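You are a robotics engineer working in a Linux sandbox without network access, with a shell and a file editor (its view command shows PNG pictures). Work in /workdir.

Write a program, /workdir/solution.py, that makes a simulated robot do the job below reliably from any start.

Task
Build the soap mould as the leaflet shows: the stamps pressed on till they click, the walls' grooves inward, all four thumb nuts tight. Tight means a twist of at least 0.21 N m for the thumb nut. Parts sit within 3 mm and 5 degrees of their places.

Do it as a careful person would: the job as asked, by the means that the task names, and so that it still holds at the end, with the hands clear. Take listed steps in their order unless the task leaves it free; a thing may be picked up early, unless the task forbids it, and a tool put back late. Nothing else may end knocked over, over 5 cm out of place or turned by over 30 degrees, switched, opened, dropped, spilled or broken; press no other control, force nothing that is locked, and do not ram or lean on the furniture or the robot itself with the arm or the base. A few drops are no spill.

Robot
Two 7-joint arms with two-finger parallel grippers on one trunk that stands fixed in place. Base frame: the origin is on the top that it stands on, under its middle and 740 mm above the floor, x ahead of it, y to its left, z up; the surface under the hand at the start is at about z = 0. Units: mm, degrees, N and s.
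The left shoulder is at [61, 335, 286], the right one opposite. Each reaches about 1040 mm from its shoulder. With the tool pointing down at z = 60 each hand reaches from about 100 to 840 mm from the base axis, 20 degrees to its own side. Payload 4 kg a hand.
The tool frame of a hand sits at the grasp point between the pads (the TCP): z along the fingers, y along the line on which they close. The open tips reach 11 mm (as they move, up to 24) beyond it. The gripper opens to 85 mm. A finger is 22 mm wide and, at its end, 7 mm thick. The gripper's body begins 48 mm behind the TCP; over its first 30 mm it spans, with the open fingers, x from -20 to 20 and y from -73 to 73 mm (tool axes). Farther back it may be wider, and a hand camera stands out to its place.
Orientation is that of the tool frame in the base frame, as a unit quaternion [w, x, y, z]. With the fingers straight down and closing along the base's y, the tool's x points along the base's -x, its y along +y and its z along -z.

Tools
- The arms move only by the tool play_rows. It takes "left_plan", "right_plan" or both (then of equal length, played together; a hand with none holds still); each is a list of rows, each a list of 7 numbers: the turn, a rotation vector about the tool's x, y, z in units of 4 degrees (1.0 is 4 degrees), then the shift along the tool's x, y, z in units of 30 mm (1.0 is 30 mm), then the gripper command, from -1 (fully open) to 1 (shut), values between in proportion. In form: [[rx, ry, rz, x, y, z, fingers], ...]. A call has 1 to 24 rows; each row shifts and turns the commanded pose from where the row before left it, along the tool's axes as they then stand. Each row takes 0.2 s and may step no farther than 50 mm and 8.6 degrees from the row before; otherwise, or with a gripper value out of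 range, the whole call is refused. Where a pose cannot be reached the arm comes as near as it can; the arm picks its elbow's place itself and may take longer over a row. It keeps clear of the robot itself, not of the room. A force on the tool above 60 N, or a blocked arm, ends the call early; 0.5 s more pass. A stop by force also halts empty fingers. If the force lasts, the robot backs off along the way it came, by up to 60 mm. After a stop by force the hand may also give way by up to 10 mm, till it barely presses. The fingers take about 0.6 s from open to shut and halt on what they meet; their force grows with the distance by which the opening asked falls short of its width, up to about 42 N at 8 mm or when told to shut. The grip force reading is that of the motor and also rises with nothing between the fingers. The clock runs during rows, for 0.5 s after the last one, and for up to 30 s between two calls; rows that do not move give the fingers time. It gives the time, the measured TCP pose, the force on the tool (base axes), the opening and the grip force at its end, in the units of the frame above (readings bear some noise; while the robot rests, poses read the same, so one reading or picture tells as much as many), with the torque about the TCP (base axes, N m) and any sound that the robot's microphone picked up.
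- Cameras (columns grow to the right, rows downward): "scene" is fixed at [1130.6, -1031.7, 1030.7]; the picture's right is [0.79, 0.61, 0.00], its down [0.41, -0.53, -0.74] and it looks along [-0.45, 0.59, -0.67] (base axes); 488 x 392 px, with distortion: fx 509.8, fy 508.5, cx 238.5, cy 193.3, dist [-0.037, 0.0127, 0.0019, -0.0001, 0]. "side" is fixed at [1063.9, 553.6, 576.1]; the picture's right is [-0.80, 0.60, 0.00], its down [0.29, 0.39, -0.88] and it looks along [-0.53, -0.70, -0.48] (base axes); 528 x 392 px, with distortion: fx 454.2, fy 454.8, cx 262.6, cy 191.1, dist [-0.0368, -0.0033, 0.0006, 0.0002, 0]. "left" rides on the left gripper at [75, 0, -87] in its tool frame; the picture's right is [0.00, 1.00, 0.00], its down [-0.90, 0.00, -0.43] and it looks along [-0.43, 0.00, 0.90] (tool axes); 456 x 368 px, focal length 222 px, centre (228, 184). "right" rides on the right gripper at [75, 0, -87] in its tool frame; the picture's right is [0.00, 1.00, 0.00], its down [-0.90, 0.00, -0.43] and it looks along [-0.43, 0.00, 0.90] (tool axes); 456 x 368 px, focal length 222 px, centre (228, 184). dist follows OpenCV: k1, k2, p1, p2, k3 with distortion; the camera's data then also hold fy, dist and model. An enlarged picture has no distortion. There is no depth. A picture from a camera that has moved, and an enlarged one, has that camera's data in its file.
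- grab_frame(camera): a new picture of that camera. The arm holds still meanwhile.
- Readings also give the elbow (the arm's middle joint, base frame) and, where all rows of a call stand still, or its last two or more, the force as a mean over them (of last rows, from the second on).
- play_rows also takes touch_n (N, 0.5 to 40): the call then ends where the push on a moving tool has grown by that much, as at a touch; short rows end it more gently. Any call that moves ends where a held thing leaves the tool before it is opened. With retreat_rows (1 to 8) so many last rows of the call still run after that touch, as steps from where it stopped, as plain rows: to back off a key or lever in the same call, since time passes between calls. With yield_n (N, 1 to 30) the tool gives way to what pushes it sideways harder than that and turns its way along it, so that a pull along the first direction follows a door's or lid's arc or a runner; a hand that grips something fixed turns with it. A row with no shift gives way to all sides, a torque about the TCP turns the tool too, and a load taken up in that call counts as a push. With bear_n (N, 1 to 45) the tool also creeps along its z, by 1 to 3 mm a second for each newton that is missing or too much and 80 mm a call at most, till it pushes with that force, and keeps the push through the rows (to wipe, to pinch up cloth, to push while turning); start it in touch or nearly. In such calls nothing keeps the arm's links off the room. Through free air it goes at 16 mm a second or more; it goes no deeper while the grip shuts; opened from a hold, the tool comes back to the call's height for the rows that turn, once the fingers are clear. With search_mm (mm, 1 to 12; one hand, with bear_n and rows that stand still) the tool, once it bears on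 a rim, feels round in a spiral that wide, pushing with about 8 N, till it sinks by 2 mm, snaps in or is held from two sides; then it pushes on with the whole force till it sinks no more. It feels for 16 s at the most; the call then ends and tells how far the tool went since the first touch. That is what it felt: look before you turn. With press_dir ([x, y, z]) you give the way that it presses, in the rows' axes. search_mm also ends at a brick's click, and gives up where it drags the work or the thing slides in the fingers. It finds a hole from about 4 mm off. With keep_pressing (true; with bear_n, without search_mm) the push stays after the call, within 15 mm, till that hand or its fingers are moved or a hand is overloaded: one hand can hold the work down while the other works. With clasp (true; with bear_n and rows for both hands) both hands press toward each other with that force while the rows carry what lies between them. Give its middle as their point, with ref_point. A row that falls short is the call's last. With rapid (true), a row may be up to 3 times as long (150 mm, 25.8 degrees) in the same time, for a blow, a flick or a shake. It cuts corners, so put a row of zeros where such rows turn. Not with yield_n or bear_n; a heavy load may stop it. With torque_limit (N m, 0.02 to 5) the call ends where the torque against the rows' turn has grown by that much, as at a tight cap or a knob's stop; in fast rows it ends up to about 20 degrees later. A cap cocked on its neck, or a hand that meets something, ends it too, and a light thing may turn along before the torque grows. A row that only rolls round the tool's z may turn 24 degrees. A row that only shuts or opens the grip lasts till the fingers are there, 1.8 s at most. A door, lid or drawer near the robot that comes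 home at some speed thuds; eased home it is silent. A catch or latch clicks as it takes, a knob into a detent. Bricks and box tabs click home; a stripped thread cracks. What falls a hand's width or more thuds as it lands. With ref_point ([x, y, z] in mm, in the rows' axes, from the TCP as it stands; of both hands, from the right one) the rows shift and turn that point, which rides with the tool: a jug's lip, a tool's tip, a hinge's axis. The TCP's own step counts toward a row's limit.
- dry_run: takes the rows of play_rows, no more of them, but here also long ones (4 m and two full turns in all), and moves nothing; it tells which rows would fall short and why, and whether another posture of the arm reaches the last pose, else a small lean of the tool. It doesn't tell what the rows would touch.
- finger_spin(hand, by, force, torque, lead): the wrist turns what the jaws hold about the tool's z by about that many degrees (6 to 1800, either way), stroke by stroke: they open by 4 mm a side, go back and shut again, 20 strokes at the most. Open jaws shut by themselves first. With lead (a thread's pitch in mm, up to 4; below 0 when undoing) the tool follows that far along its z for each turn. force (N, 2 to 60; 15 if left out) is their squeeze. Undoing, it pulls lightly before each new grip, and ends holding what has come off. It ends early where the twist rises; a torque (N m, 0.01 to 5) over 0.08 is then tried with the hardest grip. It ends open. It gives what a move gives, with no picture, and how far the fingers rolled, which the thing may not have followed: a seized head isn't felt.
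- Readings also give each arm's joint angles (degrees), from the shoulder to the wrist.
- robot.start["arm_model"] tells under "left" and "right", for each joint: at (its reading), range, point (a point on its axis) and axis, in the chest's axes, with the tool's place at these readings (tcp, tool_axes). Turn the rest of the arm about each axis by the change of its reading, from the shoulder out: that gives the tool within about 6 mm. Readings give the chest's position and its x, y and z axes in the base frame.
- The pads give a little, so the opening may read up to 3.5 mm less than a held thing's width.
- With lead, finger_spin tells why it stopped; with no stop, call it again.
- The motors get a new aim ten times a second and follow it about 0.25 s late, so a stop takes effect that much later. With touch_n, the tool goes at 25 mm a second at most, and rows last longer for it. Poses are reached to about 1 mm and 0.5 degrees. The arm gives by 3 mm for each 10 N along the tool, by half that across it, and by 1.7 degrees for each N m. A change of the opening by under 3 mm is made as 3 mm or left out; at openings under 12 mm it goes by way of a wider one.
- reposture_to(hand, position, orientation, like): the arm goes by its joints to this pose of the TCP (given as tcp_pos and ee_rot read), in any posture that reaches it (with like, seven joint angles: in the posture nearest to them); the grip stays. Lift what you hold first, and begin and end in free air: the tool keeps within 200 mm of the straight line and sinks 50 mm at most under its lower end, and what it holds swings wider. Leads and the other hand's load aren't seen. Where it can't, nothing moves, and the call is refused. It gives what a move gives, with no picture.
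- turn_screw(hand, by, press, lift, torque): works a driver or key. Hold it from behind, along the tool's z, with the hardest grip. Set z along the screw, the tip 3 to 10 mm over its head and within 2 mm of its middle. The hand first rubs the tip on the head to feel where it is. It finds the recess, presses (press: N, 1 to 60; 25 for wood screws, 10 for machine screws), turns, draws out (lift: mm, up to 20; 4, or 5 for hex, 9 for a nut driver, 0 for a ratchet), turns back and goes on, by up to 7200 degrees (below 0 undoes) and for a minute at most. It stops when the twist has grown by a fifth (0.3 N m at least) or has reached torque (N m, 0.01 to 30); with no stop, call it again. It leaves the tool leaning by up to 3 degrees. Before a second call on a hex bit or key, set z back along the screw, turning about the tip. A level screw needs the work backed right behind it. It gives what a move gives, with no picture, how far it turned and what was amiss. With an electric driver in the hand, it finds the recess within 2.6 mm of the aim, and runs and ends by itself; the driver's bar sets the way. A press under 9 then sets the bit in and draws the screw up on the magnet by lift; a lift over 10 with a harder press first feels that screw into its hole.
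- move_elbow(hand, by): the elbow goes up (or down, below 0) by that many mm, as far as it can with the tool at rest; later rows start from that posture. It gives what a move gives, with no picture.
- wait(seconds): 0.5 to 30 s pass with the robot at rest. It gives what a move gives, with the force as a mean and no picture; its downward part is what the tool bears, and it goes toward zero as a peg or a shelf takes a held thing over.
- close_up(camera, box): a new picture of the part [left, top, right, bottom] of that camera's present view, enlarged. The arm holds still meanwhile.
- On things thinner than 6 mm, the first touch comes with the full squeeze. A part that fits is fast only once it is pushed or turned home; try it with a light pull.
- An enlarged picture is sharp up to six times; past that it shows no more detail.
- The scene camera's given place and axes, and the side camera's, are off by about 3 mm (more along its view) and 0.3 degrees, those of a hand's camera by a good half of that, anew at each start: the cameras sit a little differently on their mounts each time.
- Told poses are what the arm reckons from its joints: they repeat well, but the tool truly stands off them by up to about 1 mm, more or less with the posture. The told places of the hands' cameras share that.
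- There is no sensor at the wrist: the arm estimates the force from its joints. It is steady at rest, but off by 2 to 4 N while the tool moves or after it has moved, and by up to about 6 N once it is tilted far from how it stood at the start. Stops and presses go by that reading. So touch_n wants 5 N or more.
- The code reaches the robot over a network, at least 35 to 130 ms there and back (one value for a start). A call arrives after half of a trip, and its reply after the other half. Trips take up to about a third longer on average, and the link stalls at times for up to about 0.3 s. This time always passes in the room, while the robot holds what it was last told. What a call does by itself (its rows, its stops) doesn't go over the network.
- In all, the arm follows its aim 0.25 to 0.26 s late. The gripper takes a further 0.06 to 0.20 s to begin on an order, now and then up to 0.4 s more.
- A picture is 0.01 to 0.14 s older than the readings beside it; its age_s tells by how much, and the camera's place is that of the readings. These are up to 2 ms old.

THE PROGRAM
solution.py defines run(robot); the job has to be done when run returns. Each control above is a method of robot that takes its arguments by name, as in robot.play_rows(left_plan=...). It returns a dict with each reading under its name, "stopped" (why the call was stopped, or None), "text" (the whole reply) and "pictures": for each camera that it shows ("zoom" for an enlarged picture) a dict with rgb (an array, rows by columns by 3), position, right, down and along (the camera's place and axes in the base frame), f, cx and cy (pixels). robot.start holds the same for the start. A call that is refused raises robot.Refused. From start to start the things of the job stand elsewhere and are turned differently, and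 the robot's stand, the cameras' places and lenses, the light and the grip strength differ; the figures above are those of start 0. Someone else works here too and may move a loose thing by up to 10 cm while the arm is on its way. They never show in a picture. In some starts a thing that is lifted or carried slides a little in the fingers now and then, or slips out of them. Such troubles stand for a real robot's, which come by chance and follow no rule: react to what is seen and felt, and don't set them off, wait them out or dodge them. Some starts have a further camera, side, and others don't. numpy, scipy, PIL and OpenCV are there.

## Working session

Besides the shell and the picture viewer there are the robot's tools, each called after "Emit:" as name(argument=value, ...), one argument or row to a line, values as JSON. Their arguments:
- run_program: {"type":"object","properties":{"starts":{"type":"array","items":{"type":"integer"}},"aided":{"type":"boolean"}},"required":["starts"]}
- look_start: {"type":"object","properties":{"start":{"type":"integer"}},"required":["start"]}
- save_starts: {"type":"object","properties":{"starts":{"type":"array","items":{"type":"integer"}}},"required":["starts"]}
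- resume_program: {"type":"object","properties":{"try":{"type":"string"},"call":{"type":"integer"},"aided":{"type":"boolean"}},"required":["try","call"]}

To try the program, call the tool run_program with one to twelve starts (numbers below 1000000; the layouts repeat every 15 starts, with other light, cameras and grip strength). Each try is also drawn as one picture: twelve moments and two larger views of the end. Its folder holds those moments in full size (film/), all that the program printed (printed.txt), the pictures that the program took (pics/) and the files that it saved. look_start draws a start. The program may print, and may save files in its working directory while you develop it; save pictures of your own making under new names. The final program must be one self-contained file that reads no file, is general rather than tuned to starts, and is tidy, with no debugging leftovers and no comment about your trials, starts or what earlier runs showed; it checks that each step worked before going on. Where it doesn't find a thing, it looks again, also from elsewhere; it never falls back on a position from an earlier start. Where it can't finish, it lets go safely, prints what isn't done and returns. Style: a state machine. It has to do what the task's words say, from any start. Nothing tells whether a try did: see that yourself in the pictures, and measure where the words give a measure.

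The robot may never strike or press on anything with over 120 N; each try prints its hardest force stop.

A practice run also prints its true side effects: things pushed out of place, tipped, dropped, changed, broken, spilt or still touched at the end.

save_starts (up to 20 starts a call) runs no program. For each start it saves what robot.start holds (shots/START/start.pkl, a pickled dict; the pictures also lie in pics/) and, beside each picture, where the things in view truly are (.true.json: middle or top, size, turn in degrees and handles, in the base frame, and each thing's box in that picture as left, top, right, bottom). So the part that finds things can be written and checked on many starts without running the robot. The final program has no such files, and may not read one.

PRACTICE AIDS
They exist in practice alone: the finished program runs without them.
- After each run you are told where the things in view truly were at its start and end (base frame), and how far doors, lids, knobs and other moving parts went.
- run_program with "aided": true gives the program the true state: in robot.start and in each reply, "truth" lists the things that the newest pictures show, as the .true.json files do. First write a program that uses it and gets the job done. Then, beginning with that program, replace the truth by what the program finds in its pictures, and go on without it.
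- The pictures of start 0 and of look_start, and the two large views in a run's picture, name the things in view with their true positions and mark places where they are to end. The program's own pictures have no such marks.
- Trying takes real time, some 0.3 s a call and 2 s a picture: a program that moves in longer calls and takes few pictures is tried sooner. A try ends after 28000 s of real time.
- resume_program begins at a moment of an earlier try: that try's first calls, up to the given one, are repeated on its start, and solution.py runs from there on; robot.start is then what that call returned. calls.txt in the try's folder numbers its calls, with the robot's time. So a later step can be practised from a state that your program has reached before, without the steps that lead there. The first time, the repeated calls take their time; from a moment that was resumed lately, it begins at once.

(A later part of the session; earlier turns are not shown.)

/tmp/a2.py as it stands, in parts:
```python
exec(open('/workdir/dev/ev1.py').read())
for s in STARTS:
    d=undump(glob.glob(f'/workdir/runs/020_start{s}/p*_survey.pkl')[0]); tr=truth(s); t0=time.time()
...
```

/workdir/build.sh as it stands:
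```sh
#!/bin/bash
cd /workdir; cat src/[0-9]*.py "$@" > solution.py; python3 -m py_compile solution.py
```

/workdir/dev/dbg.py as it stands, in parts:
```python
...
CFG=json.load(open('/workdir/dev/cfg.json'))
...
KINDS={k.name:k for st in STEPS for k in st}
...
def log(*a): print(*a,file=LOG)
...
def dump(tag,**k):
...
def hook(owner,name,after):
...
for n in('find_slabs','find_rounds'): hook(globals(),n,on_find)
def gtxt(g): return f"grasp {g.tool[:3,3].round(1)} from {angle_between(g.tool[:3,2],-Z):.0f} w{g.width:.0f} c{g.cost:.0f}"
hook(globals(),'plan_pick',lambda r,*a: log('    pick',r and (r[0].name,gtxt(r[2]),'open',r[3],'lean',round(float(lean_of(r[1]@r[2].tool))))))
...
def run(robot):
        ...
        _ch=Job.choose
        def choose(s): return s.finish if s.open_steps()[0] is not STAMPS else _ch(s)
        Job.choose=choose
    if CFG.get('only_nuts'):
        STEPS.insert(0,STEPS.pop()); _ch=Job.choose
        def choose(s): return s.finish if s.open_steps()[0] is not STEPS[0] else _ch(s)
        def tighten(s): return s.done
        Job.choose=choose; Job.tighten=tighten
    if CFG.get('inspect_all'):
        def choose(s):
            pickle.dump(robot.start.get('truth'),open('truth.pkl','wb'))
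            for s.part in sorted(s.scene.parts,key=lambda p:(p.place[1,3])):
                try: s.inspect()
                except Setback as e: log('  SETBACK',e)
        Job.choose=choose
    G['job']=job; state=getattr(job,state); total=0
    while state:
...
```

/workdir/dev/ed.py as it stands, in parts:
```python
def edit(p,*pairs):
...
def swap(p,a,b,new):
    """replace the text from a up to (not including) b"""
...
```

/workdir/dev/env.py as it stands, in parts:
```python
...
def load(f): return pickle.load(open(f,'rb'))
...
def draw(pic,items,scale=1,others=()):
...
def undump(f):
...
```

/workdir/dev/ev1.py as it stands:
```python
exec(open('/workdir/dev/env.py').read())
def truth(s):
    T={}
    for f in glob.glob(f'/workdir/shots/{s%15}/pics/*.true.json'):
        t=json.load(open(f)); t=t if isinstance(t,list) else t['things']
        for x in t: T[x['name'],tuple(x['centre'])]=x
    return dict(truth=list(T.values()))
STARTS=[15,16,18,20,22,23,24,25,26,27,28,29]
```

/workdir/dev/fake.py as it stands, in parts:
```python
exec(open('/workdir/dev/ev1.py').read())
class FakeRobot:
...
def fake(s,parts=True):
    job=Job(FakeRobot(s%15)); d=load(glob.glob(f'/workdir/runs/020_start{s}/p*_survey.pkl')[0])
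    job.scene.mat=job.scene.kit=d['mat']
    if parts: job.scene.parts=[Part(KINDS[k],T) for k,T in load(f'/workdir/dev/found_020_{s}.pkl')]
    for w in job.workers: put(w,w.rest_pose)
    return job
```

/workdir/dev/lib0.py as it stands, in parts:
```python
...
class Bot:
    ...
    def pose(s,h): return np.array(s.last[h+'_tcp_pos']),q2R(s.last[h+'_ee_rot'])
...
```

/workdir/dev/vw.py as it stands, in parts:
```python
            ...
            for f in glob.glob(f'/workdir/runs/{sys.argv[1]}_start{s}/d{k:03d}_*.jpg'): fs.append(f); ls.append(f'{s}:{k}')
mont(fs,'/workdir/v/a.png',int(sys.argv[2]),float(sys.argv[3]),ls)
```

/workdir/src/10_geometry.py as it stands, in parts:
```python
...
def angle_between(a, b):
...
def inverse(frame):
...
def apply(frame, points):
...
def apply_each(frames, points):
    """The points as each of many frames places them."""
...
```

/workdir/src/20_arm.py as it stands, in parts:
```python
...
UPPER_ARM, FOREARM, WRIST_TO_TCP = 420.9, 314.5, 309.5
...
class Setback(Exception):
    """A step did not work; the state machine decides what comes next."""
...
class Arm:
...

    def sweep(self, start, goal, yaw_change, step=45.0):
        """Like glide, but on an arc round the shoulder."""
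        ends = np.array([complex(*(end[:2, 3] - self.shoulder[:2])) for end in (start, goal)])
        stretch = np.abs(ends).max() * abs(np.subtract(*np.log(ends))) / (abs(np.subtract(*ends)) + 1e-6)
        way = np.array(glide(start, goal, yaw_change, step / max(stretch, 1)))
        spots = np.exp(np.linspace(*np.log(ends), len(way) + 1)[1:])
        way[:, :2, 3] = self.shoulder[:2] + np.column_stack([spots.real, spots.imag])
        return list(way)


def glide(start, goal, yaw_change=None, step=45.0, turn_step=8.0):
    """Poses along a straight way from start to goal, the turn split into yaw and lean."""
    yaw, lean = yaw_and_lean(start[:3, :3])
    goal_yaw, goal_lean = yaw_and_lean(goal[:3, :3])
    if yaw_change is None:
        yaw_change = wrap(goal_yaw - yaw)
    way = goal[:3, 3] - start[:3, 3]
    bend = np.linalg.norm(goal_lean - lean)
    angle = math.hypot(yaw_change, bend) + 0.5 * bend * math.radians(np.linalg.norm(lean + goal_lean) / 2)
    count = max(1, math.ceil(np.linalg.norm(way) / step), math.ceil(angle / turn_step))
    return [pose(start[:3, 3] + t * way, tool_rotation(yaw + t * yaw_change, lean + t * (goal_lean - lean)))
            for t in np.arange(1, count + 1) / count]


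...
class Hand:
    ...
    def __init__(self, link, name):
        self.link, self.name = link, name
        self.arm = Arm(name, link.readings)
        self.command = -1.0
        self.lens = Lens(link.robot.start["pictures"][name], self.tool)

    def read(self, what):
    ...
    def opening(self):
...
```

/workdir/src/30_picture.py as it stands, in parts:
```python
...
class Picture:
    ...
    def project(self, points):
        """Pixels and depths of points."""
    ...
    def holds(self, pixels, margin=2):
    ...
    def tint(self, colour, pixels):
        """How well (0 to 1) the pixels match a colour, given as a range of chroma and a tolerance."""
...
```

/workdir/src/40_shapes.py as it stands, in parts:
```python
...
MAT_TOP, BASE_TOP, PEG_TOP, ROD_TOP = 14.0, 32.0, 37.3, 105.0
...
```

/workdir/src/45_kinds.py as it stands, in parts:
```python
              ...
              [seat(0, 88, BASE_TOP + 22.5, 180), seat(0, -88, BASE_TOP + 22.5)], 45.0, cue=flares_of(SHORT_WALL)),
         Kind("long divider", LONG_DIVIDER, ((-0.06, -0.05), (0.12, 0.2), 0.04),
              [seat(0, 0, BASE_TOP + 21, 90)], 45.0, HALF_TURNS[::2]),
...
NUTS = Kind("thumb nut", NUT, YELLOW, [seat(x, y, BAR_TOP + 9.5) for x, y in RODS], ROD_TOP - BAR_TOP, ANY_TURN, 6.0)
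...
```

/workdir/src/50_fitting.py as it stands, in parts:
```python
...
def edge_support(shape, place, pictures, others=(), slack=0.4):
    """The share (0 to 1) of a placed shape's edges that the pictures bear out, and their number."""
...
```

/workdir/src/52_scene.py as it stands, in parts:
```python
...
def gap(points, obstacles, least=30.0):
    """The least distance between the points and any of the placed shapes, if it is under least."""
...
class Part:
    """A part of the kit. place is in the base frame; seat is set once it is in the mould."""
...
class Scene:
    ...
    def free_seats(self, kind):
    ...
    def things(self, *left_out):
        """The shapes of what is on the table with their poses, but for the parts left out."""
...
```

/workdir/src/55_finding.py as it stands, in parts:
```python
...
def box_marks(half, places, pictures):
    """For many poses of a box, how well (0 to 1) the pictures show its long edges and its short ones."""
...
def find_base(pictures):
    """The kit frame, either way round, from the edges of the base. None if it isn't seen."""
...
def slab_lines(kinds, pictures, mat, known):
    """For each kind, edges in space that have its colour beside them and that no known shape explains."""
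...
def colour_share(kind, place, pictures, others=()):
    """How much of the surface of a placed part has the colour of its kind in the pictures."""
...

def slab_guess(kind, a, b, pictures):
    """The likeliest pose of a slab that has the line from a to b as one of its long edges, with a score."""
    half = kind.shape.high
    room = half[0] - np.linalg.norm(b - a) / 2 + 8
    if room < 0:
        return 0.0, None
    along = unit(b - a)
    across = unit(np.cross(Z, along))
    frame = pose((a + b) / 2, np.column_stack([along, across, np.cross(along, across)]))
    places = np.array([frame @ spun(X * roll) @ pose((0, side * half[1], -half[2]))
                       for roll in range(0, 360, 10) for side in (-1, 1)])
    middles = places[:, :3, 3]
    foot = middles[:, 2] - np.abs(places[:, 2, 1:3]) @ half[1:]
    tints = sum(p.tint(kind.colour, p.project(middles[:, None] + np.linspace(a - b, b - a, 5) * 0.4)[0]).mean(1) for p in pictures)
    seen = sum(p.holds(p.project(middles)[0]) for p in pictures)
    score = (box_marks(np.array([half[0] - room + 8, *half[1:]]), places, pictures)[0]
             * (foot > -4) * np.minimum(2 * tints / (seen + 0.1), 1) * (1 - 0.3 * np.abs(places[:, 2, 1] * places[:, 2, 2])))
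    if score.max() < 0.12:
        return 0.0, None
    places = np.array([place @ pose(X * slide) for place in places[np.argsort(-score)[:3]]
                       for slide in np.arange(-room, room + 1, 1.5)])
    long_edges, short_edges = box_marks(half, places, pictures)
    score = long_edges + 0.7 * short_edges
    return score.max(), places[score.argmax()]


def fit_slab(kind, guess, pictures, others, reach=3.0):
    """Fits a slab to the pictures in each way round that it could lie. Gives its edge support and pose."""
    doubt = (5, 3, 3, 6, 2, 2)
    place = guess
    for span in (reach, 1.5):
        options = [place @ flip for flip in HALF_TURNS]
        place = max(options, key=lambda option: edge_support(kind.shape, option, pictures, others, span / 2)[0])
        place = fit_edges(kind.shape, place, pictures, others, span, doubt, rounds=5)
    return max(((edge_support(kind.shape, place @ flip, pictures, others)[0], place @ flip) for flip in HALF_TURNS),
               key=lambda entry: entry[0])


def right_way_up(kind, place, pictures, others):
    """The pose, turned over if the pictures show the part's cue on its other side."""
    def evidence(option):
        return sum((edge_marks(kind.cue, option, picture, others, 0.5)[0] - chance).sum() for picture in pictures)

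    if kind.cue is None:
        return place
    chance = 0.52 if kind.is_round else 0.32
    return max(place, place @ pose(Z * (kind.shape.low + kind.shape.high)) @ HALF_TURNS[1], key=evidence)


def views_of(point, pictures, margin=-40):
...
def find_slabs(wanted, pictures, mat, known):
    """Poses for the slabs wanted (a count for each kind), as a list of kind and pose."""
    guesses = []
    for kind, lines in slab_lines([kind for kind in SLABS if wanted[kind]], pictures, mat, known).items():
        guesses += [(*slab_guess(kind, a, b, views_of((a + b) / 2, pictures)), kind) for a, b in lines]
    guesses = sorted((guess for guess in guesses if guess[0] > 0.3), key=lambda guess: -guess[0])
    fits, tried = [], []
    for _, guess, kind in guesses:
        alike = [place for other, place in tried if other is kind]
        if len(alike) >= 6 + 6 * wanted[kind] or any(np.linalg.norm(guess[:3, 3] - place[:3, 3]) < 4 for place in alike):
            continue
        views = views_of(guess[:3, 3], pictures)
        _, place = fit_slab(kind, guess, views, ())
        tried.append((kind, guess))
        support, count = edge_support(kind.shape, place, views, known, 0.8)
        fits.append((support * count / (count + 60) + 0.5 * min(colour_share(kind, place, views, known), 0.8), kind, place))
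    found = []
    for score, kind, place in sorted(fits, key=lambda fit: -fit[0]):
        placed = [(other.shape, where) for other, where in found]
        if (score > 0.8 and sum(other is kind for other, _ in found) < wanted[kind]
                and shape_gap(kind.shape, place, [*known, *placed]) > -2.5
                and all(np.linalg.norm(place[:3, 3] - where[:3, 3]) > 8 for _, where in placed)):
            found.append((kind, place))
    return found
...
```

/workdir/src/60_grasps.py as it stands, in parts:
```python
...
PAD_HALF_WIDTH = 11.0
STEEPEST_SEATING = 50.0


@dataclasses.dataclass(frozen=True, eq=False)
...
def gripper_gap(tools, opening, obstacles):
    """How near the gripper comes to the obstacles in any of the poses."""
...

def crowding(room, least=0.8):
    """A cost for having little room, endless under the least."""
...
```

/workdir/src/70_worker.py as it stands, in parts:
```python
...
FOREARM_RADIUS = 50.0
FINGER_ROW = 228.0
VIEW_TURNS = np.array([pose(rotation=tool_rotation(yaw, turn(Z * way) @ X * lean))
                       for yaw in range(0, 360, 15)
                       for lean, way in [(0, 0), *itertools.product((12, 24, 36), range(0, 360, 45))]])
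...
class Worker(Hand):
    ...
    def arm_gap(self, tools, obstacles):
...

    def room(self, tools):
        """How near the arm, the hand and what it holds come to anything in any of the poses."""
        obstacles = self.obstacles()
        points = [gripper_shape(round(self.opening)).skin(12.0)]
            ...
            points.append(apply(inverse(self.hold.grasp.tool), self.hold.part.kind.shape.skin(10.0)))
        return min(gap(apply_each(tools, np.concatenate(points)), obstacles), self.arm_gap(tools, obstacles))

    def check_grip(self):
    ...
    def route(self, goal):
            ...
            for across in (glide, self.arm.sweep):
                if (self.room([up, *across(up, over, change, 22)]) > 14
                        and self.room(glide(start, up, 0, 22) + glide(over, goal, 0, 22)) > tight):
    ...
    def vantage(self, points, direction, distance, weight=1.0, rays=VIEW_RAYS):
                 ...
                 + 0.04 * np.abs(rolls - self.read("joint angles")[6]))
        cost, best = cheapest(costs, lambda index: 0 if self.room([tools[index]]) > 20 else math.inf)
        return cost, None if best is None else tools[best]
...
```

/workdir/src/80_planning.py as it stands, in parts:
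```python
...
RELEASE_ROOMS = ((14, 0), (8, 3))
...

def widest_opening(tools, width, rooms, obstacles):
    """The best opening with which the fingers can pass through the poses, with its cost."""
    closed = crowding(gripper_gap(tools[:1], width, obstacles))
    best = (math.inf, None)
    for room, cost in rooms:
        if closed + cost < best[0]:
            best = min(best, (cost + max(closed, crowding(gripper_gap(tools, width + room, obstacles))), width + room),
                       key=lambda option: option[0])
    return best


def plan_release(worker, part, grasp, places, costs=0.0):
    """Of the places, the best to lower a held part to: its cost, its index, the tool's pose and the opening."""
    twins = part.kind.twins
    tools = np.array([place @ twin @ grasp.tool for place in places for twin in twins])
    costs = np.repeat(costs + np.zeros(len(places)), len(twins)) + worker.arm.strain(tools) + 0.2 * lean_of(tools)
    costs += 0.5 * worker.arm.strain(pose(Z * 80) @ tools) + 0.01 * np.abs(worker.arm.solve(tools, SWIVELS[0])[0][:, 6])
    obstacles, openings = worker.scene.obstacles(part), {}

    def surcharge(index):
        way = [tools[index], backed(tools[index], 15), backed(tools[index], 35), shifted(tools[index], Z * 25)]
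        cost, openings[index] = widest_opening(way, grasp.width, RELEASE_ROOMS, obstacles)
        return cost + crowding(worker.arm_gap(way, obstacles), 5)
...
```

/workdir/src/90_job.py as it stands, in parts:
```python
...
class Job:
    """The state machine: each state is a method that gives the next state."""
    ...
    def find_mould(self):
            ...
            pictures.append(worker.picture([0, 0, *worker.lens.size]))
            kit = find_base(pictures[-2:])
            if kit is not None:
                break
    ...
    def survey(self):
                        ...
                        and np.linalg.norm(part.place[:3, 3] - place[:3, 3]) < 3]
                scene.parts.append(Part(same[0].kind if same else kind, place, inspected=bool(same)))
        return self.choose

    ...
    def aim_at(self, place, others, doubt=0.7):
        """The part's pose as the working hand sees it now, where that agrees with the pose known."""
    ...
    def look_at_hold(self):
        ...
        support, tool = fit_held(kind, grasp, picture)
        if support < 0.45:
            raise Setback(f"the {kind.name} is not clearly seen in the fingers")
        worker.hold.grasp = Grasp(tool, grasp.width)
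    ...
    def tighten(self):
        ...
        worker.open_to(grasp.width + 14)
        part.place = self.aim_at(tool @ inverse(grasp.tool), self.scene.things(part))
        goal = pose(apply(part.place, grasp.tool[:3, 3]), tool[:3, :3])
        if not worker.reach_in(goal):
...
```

```bash
cd /workdir; python3 - <<'E'
from dev.ed import *
swap('src/20_arm.py','    def sweep(self','\n\ndef glide','''    def sweep(self, start, goal, yaw_change, step=45.0):
        """Like glide, but with the wrist on an arc round the shoulder."""
        for share in 0.85 ** np.arange(20):
            way = np.array([start, *glide(start, goal, yaw_change, step * share, 8 * share)])
            wrists = (way[:, :2, 3] - WRIST_TO_TCP * way[:, :2, 2] - self.shoulder[:2]) @ (1, 1j)
            moves = np.exp(np.linspace(*np.log(wrists[[0, -1]]), len(way))) - wrists
            way[:, :2, 3] += np.column_stack([moves.real, moves.imag])
            if np.linalg.norm(np.diff(way[:, :3, 3], axis=0), axis=1).max() <= step:
                break
        return list(way[1:])
''')
edit('src/80_planning.py',
('''def widest_opening(tools, width, rooms, obstacles):
    """The best opening with which the fingers can pass through the poses, with its cost."""
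    closed = crowding(gripper_gap(tools[:1], width, obstacles))
    best = (math.inf, None)
    for room, cost in rooms:
        if closed + cost < best[0]:
            best = min(best, (cost + max(closed, crowding(gripper_gap(tools, width + room, obstacles))), width + room),
                       key=lambda option: option[0])
    return best
''','''def widest_opening(tools, width, rooms, obstacles, least=LEAST_ROOM):
    """The best opening with which the fingers can pass through the poses, with its cost."""
    closed = crowding(gripper_gap(tools[:1], width, obstacles), least)
    best = (math.inf, None)
    for room, cost in rooms:
        if closed + cost < best[0]:
            cost += max(closed, crowding(gripper_gap(tools, width + room, obstacles), least))
            best = min(best, (cost, width + room), key=lambda option: option[0])
    return best
'''),
('''    """Of the places, the best to lower a held part to: its cost, its index, the tool's pose and the opening."""
    twins = part.kind.twins
''','''    """Of the places, the best to lower a held part to: its cost, its index, the tool's pose and the opening.

    With the part already in the hand, the finger tips may come down on what lies beside it.
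    """
    twins, least = part.kind.twins, -2.0 if worker.hold else LEAST_ROOM
'''),
("widest_opening(way, grasp.width, RELEASE_ROOMS, obstacles)","widest_opening(way, grasp.width, RELEASE_ROOMS, obstacles, least)"))
edit('src/60_grasps.py',("def crowding(room, least=0.8):","def crowding(room, least):"),("STEEPEST_SEATING = 50.0\n","STEEPEST_SEATING = 50.0\nLEAST_ROOM = 0.8\n"))
edit('src/55_finding.py',('''    if kind.cue is None:
        return place
''','''    if kind.cue is None:
        return max((place @ twin for twin in kind.twins), key=lambda option: option[2, 2])
'''),('''"""The pose, turned over if the pictures show the part's cue on its other side."""''','''"""The pose, turned over if the pictures show the part's cue on its other side, or if either side may be up."""'''))
E
timeout 300 python3 -u /tmp/a3.py | grep -v array; cat > /tmp/a4.py <<'E'
exec(open('/workdir/dev/ev1.py').read())
s=20
d=undump(glob.glob(f'/workdir/runs/020_start{s}/p*_survey.pkl')[0]); tr=truth(s); kind=KINDS['long divider']; mat=d['mat']; pictures=d['pictures']; known=[tuple(x) for x in d['known']]
lines=slab_lines([kind],pictures,mat,known)[kind]
gs=sorted([slab_guess(kind,a,b,views_of((a+b)/2,pictures)) for a,b in lines],key=lambda g:-g[0])[:14]
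T0=mat@pose((1.5,170,35))
for sc,g in gs+[(0,T0)]:
    if g is None: continue
    views=views_of(g[:3,3],pictures); _,T=fit_slab(kind,g,views,()); su,n=edge_support(kind.shape,T,views,known,0.8); P=inverse(mat)@T
    print(round(sc,2),apply(inverse(mat),g[:3,3]).round(),P[:3,3].round(),round(angle_between(P[:3,2],Z)),round(su,2),n,round(colour_share(kind,T,views,known),2))
F=[T for k,T in load('/workdir/dev/found_020_20.pkl') if k=='long divider'][0]
vs=views_of(T0[:3,3],pictures,30)[:2]
cv2.imwrite('/workdir/v/a.png',np.hstack([draw(p,[(kind.shape,F)],1.3) for p in vs])[...,::-1])
E
timeout 300 python3 -u /tmp/a4.py
```

```text
0.97 [-12. 228.  62.] [-14. 229.  61.] 107 0.5 958 0.55
0.96 [  2. 150.  34.] [  3. 150.  36.] 107 0.52 1038 0.99
0.95 [-13. 231.  54.] [-15. 231.  52.] 85 0.45 784 0.55
0.95 [  4. 194.  48.] [  4. 194.  48.] 100 0.44 1041 0.6
0.95 [  2. 187.  57.] [  2. 189.  56.] 87 0.43 1102 0.69
0.93 [  2. 191.  54.] [  3. 191.  55.] 91 0.43 1056 0.64
0.9 [ 10. 231.  52.] [  7. 232.  49.] 76 0.49 1035 0.58
0.89 [ -4. 228.  20.] [ -4. 227.  23.] 106 0.45 1141 0.5
0.88 [  1. 189.  61.] [  2. 189.  58.] 101 0.53 1079 0.68
0.88 [ -1. 229.  36.] [ -2. 229.  35.] 128 0.4 819 0.68
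0.88 [  1. 228.  38.] [ -0. 226.  41.] 47 0.46 1034 0.68
0.87 [ -2. 233.   2.] [ -2. 234.   1.] 87 0.0 0 0.0
0.87 [  2. 170.  29.] [  2. 169.  30.] 9 0.49 980 1.0
0.87 [ 12. 227.  58.] [ 11. 227.  57.] 99 0.39 789 0.61
0 [  2. 170.  35.] [  2. 170.  35.] 0 0.77 1084 1.0
```

View /workdir/v/a.png

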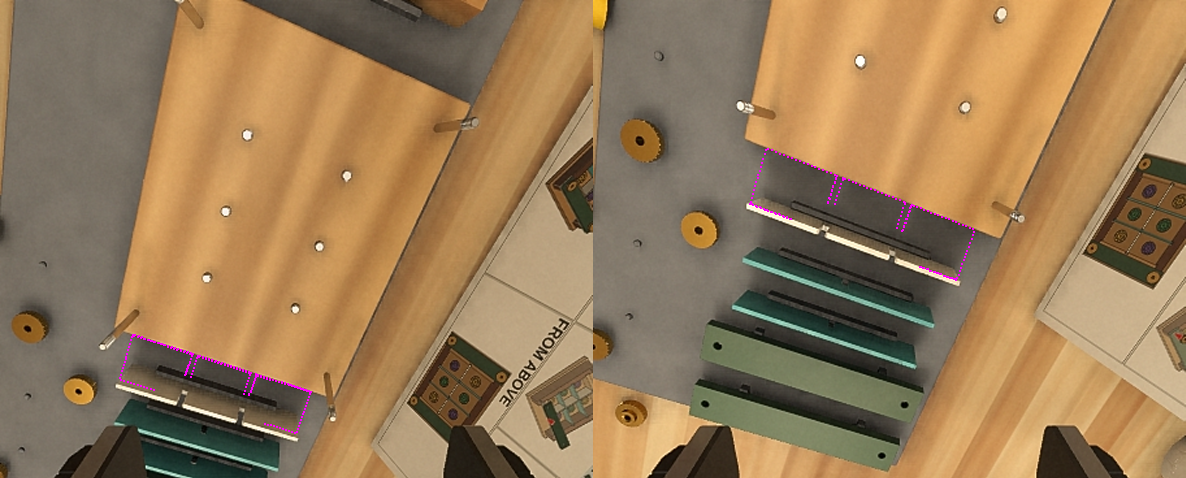

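```bash
cd /workdir; python3 - <<'E'
from dev.ed import *
swap('src/55_finding.py','''    middles = places[:, :3, 3]
    foot =''','def fit_slab','''    middles = places[:, :3, 3]
    tints = sum(p.tint(kind.colour, p.project(middles[:, None] + np.linspace(a - b, b - a, 5) * 0.4)[0]).mean(1) for p in pictures)
    seen = sum(p.holds(p.project(middles)[0]) for p in pictures)
    score = (box_marks(np.array([half[0] - room + 8, *half[1:]]), places, pictures)[0]
             * np.minimum(2 * tints / (seen + 0.1), 1) * likelihood(half, places))
    if score.max() < 0.12:
        return 0.0, None
    places = np.array([place @ pose(X * slide) for place in places[np.argsort(-score)[:3]]
                       for slide in np.arange(-room, room + 1, 1.5)])
    long_edges, short_edges = box_marks(half, places, pictures)
    score = (long_edges + 0.7 * short_edges) * likelihood(half, places)
    return score.max(), places[score.argmax()]


''')
edit('src/55_finding.py',('def slab_guess(','''def likelihood(half, places):
    """How likely (0 to 1) each pose of a slab is: most stand or lie flat on the mat or the table."""
    foot = places[:, 2, 3] - np.abs(places[:, 2, :3]) @ half
    return np.interp(foot, (-9, -5, 17, 28), (0, 1, 1, 0.7)) * (1 - 0.3 * np.abs(places[:, 2, 1] * places[:, 2, 2]))


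def slab_guess('''),
("        fits.append((support * count / (count + 60) + 0.5","        support *= count / (count + 60) * math.sqrt(likelihood(kind.shape.high, place[None])[0])\n        fits.append((support + 0.5"))
edit('src/70_worker.py',
('''    def room(self, tools):
        """How near the arm, the hand and what it holds come to anything in any of the poses."""
''','''    def room(self, tools, floor=0.0):
        """How near the arm, the hand and what it holds come to anything, or to the floor, in any of the poses."""
'''),
('''        return min(gap(apply_each(tools, np.concatenate(points)), obstacles), self.arm_gap(tools, obstacles))
''','''        points = apply_each(tools, np.concatenate(points))
        return min(gap(points, obstacles), self.arm_gap(tools, obstacles), points[..., 2].min() - floor)
'''),
("self.room([up, *across(up, over, change, 22)]) > 14","self.room([up, *across(up, over, change, 22)], LOOSE_THINGS_TOP) > 14"),
("self.room([tools[index]]) > 20","self.room([tools[index]], LOOSE_THINGS_TOP) > 18"),
("FINGER_ROW = 228.0\n","FINGER_ROW = 228.0\nLOOSE_THINGS_TOP = MAT_TOP + 45\n"))
edit('src/90_job.py',
("            kit = find_base(pictures[-2:])\n","            kit = find_base(pictures[-2:]) if len(pictures) > 1 else None\n"),
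("        if support < 0.45:\n            raise Setback(f\"the {kind.name} is not clearly","        if support < 0.35:\n            raise Setback(f\"the {kind.name} is not clearly"),
('''                scene.parts.append(Part(same[0].kind if same else kind, place, inspected=bool(same)))
''','''                part = Part(same[0].kind if same else kind, place, inspected=bool(same))
                for seat in scene.free_seats(NUTS) if kind.colour == NUTS.colour else ():
                    if np.linalg.norm(apply(inverse(scene.kit @ seat), place[:3, 3]) * (1, 1, 0.3)) < 4:
                        part = Part(NUTS, pose(place[:3, 3]), seat)
                scene.parts.append(part)
'''),
('''        part.place = self.aim_at(tool @ inverse(grasp.tool), self.scene.things(part))
        goal''','''        seat, part.seat = part.seat, None
        part.place, part.seat = self.aim_at(tool @ inverse(grasp.tool), self.scene.things(part)), seat
        goal'''))
edit('dev/dbg.py',("    if CFG.get('inspect_all'):","""    if CFG.get('no_tighten'):
        def tighten(s): return s.done
        Job.tighten=tighten
    if CFG.get('inspect_all'):"""),
("def gtxt(g)","hook(globals(),'find_base',lambda r,ps: (dump('base',pictures=ps,result=r),log('    base',r is not None and r[:3,3].round())))\ndef gtxt(g)"))
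E
echo '{"max_setbacks":6,"dump":1,"no_tighten":1}' > dev/cfg.json; ./build.sh dev/dbg.py; sed -i 's/^for s in STARTS:/for s in [int(a) for a in sys.argv[1:]] or STARTS:/' /tmp/a2.py; (timeout 500 python3 -u /tmp/a2.py 20 23 16 & timeout 500 python3 -u /tmp/a2.py 24 25 18; wait)
```

```text
24 9 10 bad [] missed [] 15 19
20 9 10 bad [] missed [] 14 23
23 9 10 bad [] missed [] 16 17
25 9 10 bad [] missed [] 15 23
18 9 10 bad [] missed [] 16 28
16 9 10 bad [] missed [] 18 29
```

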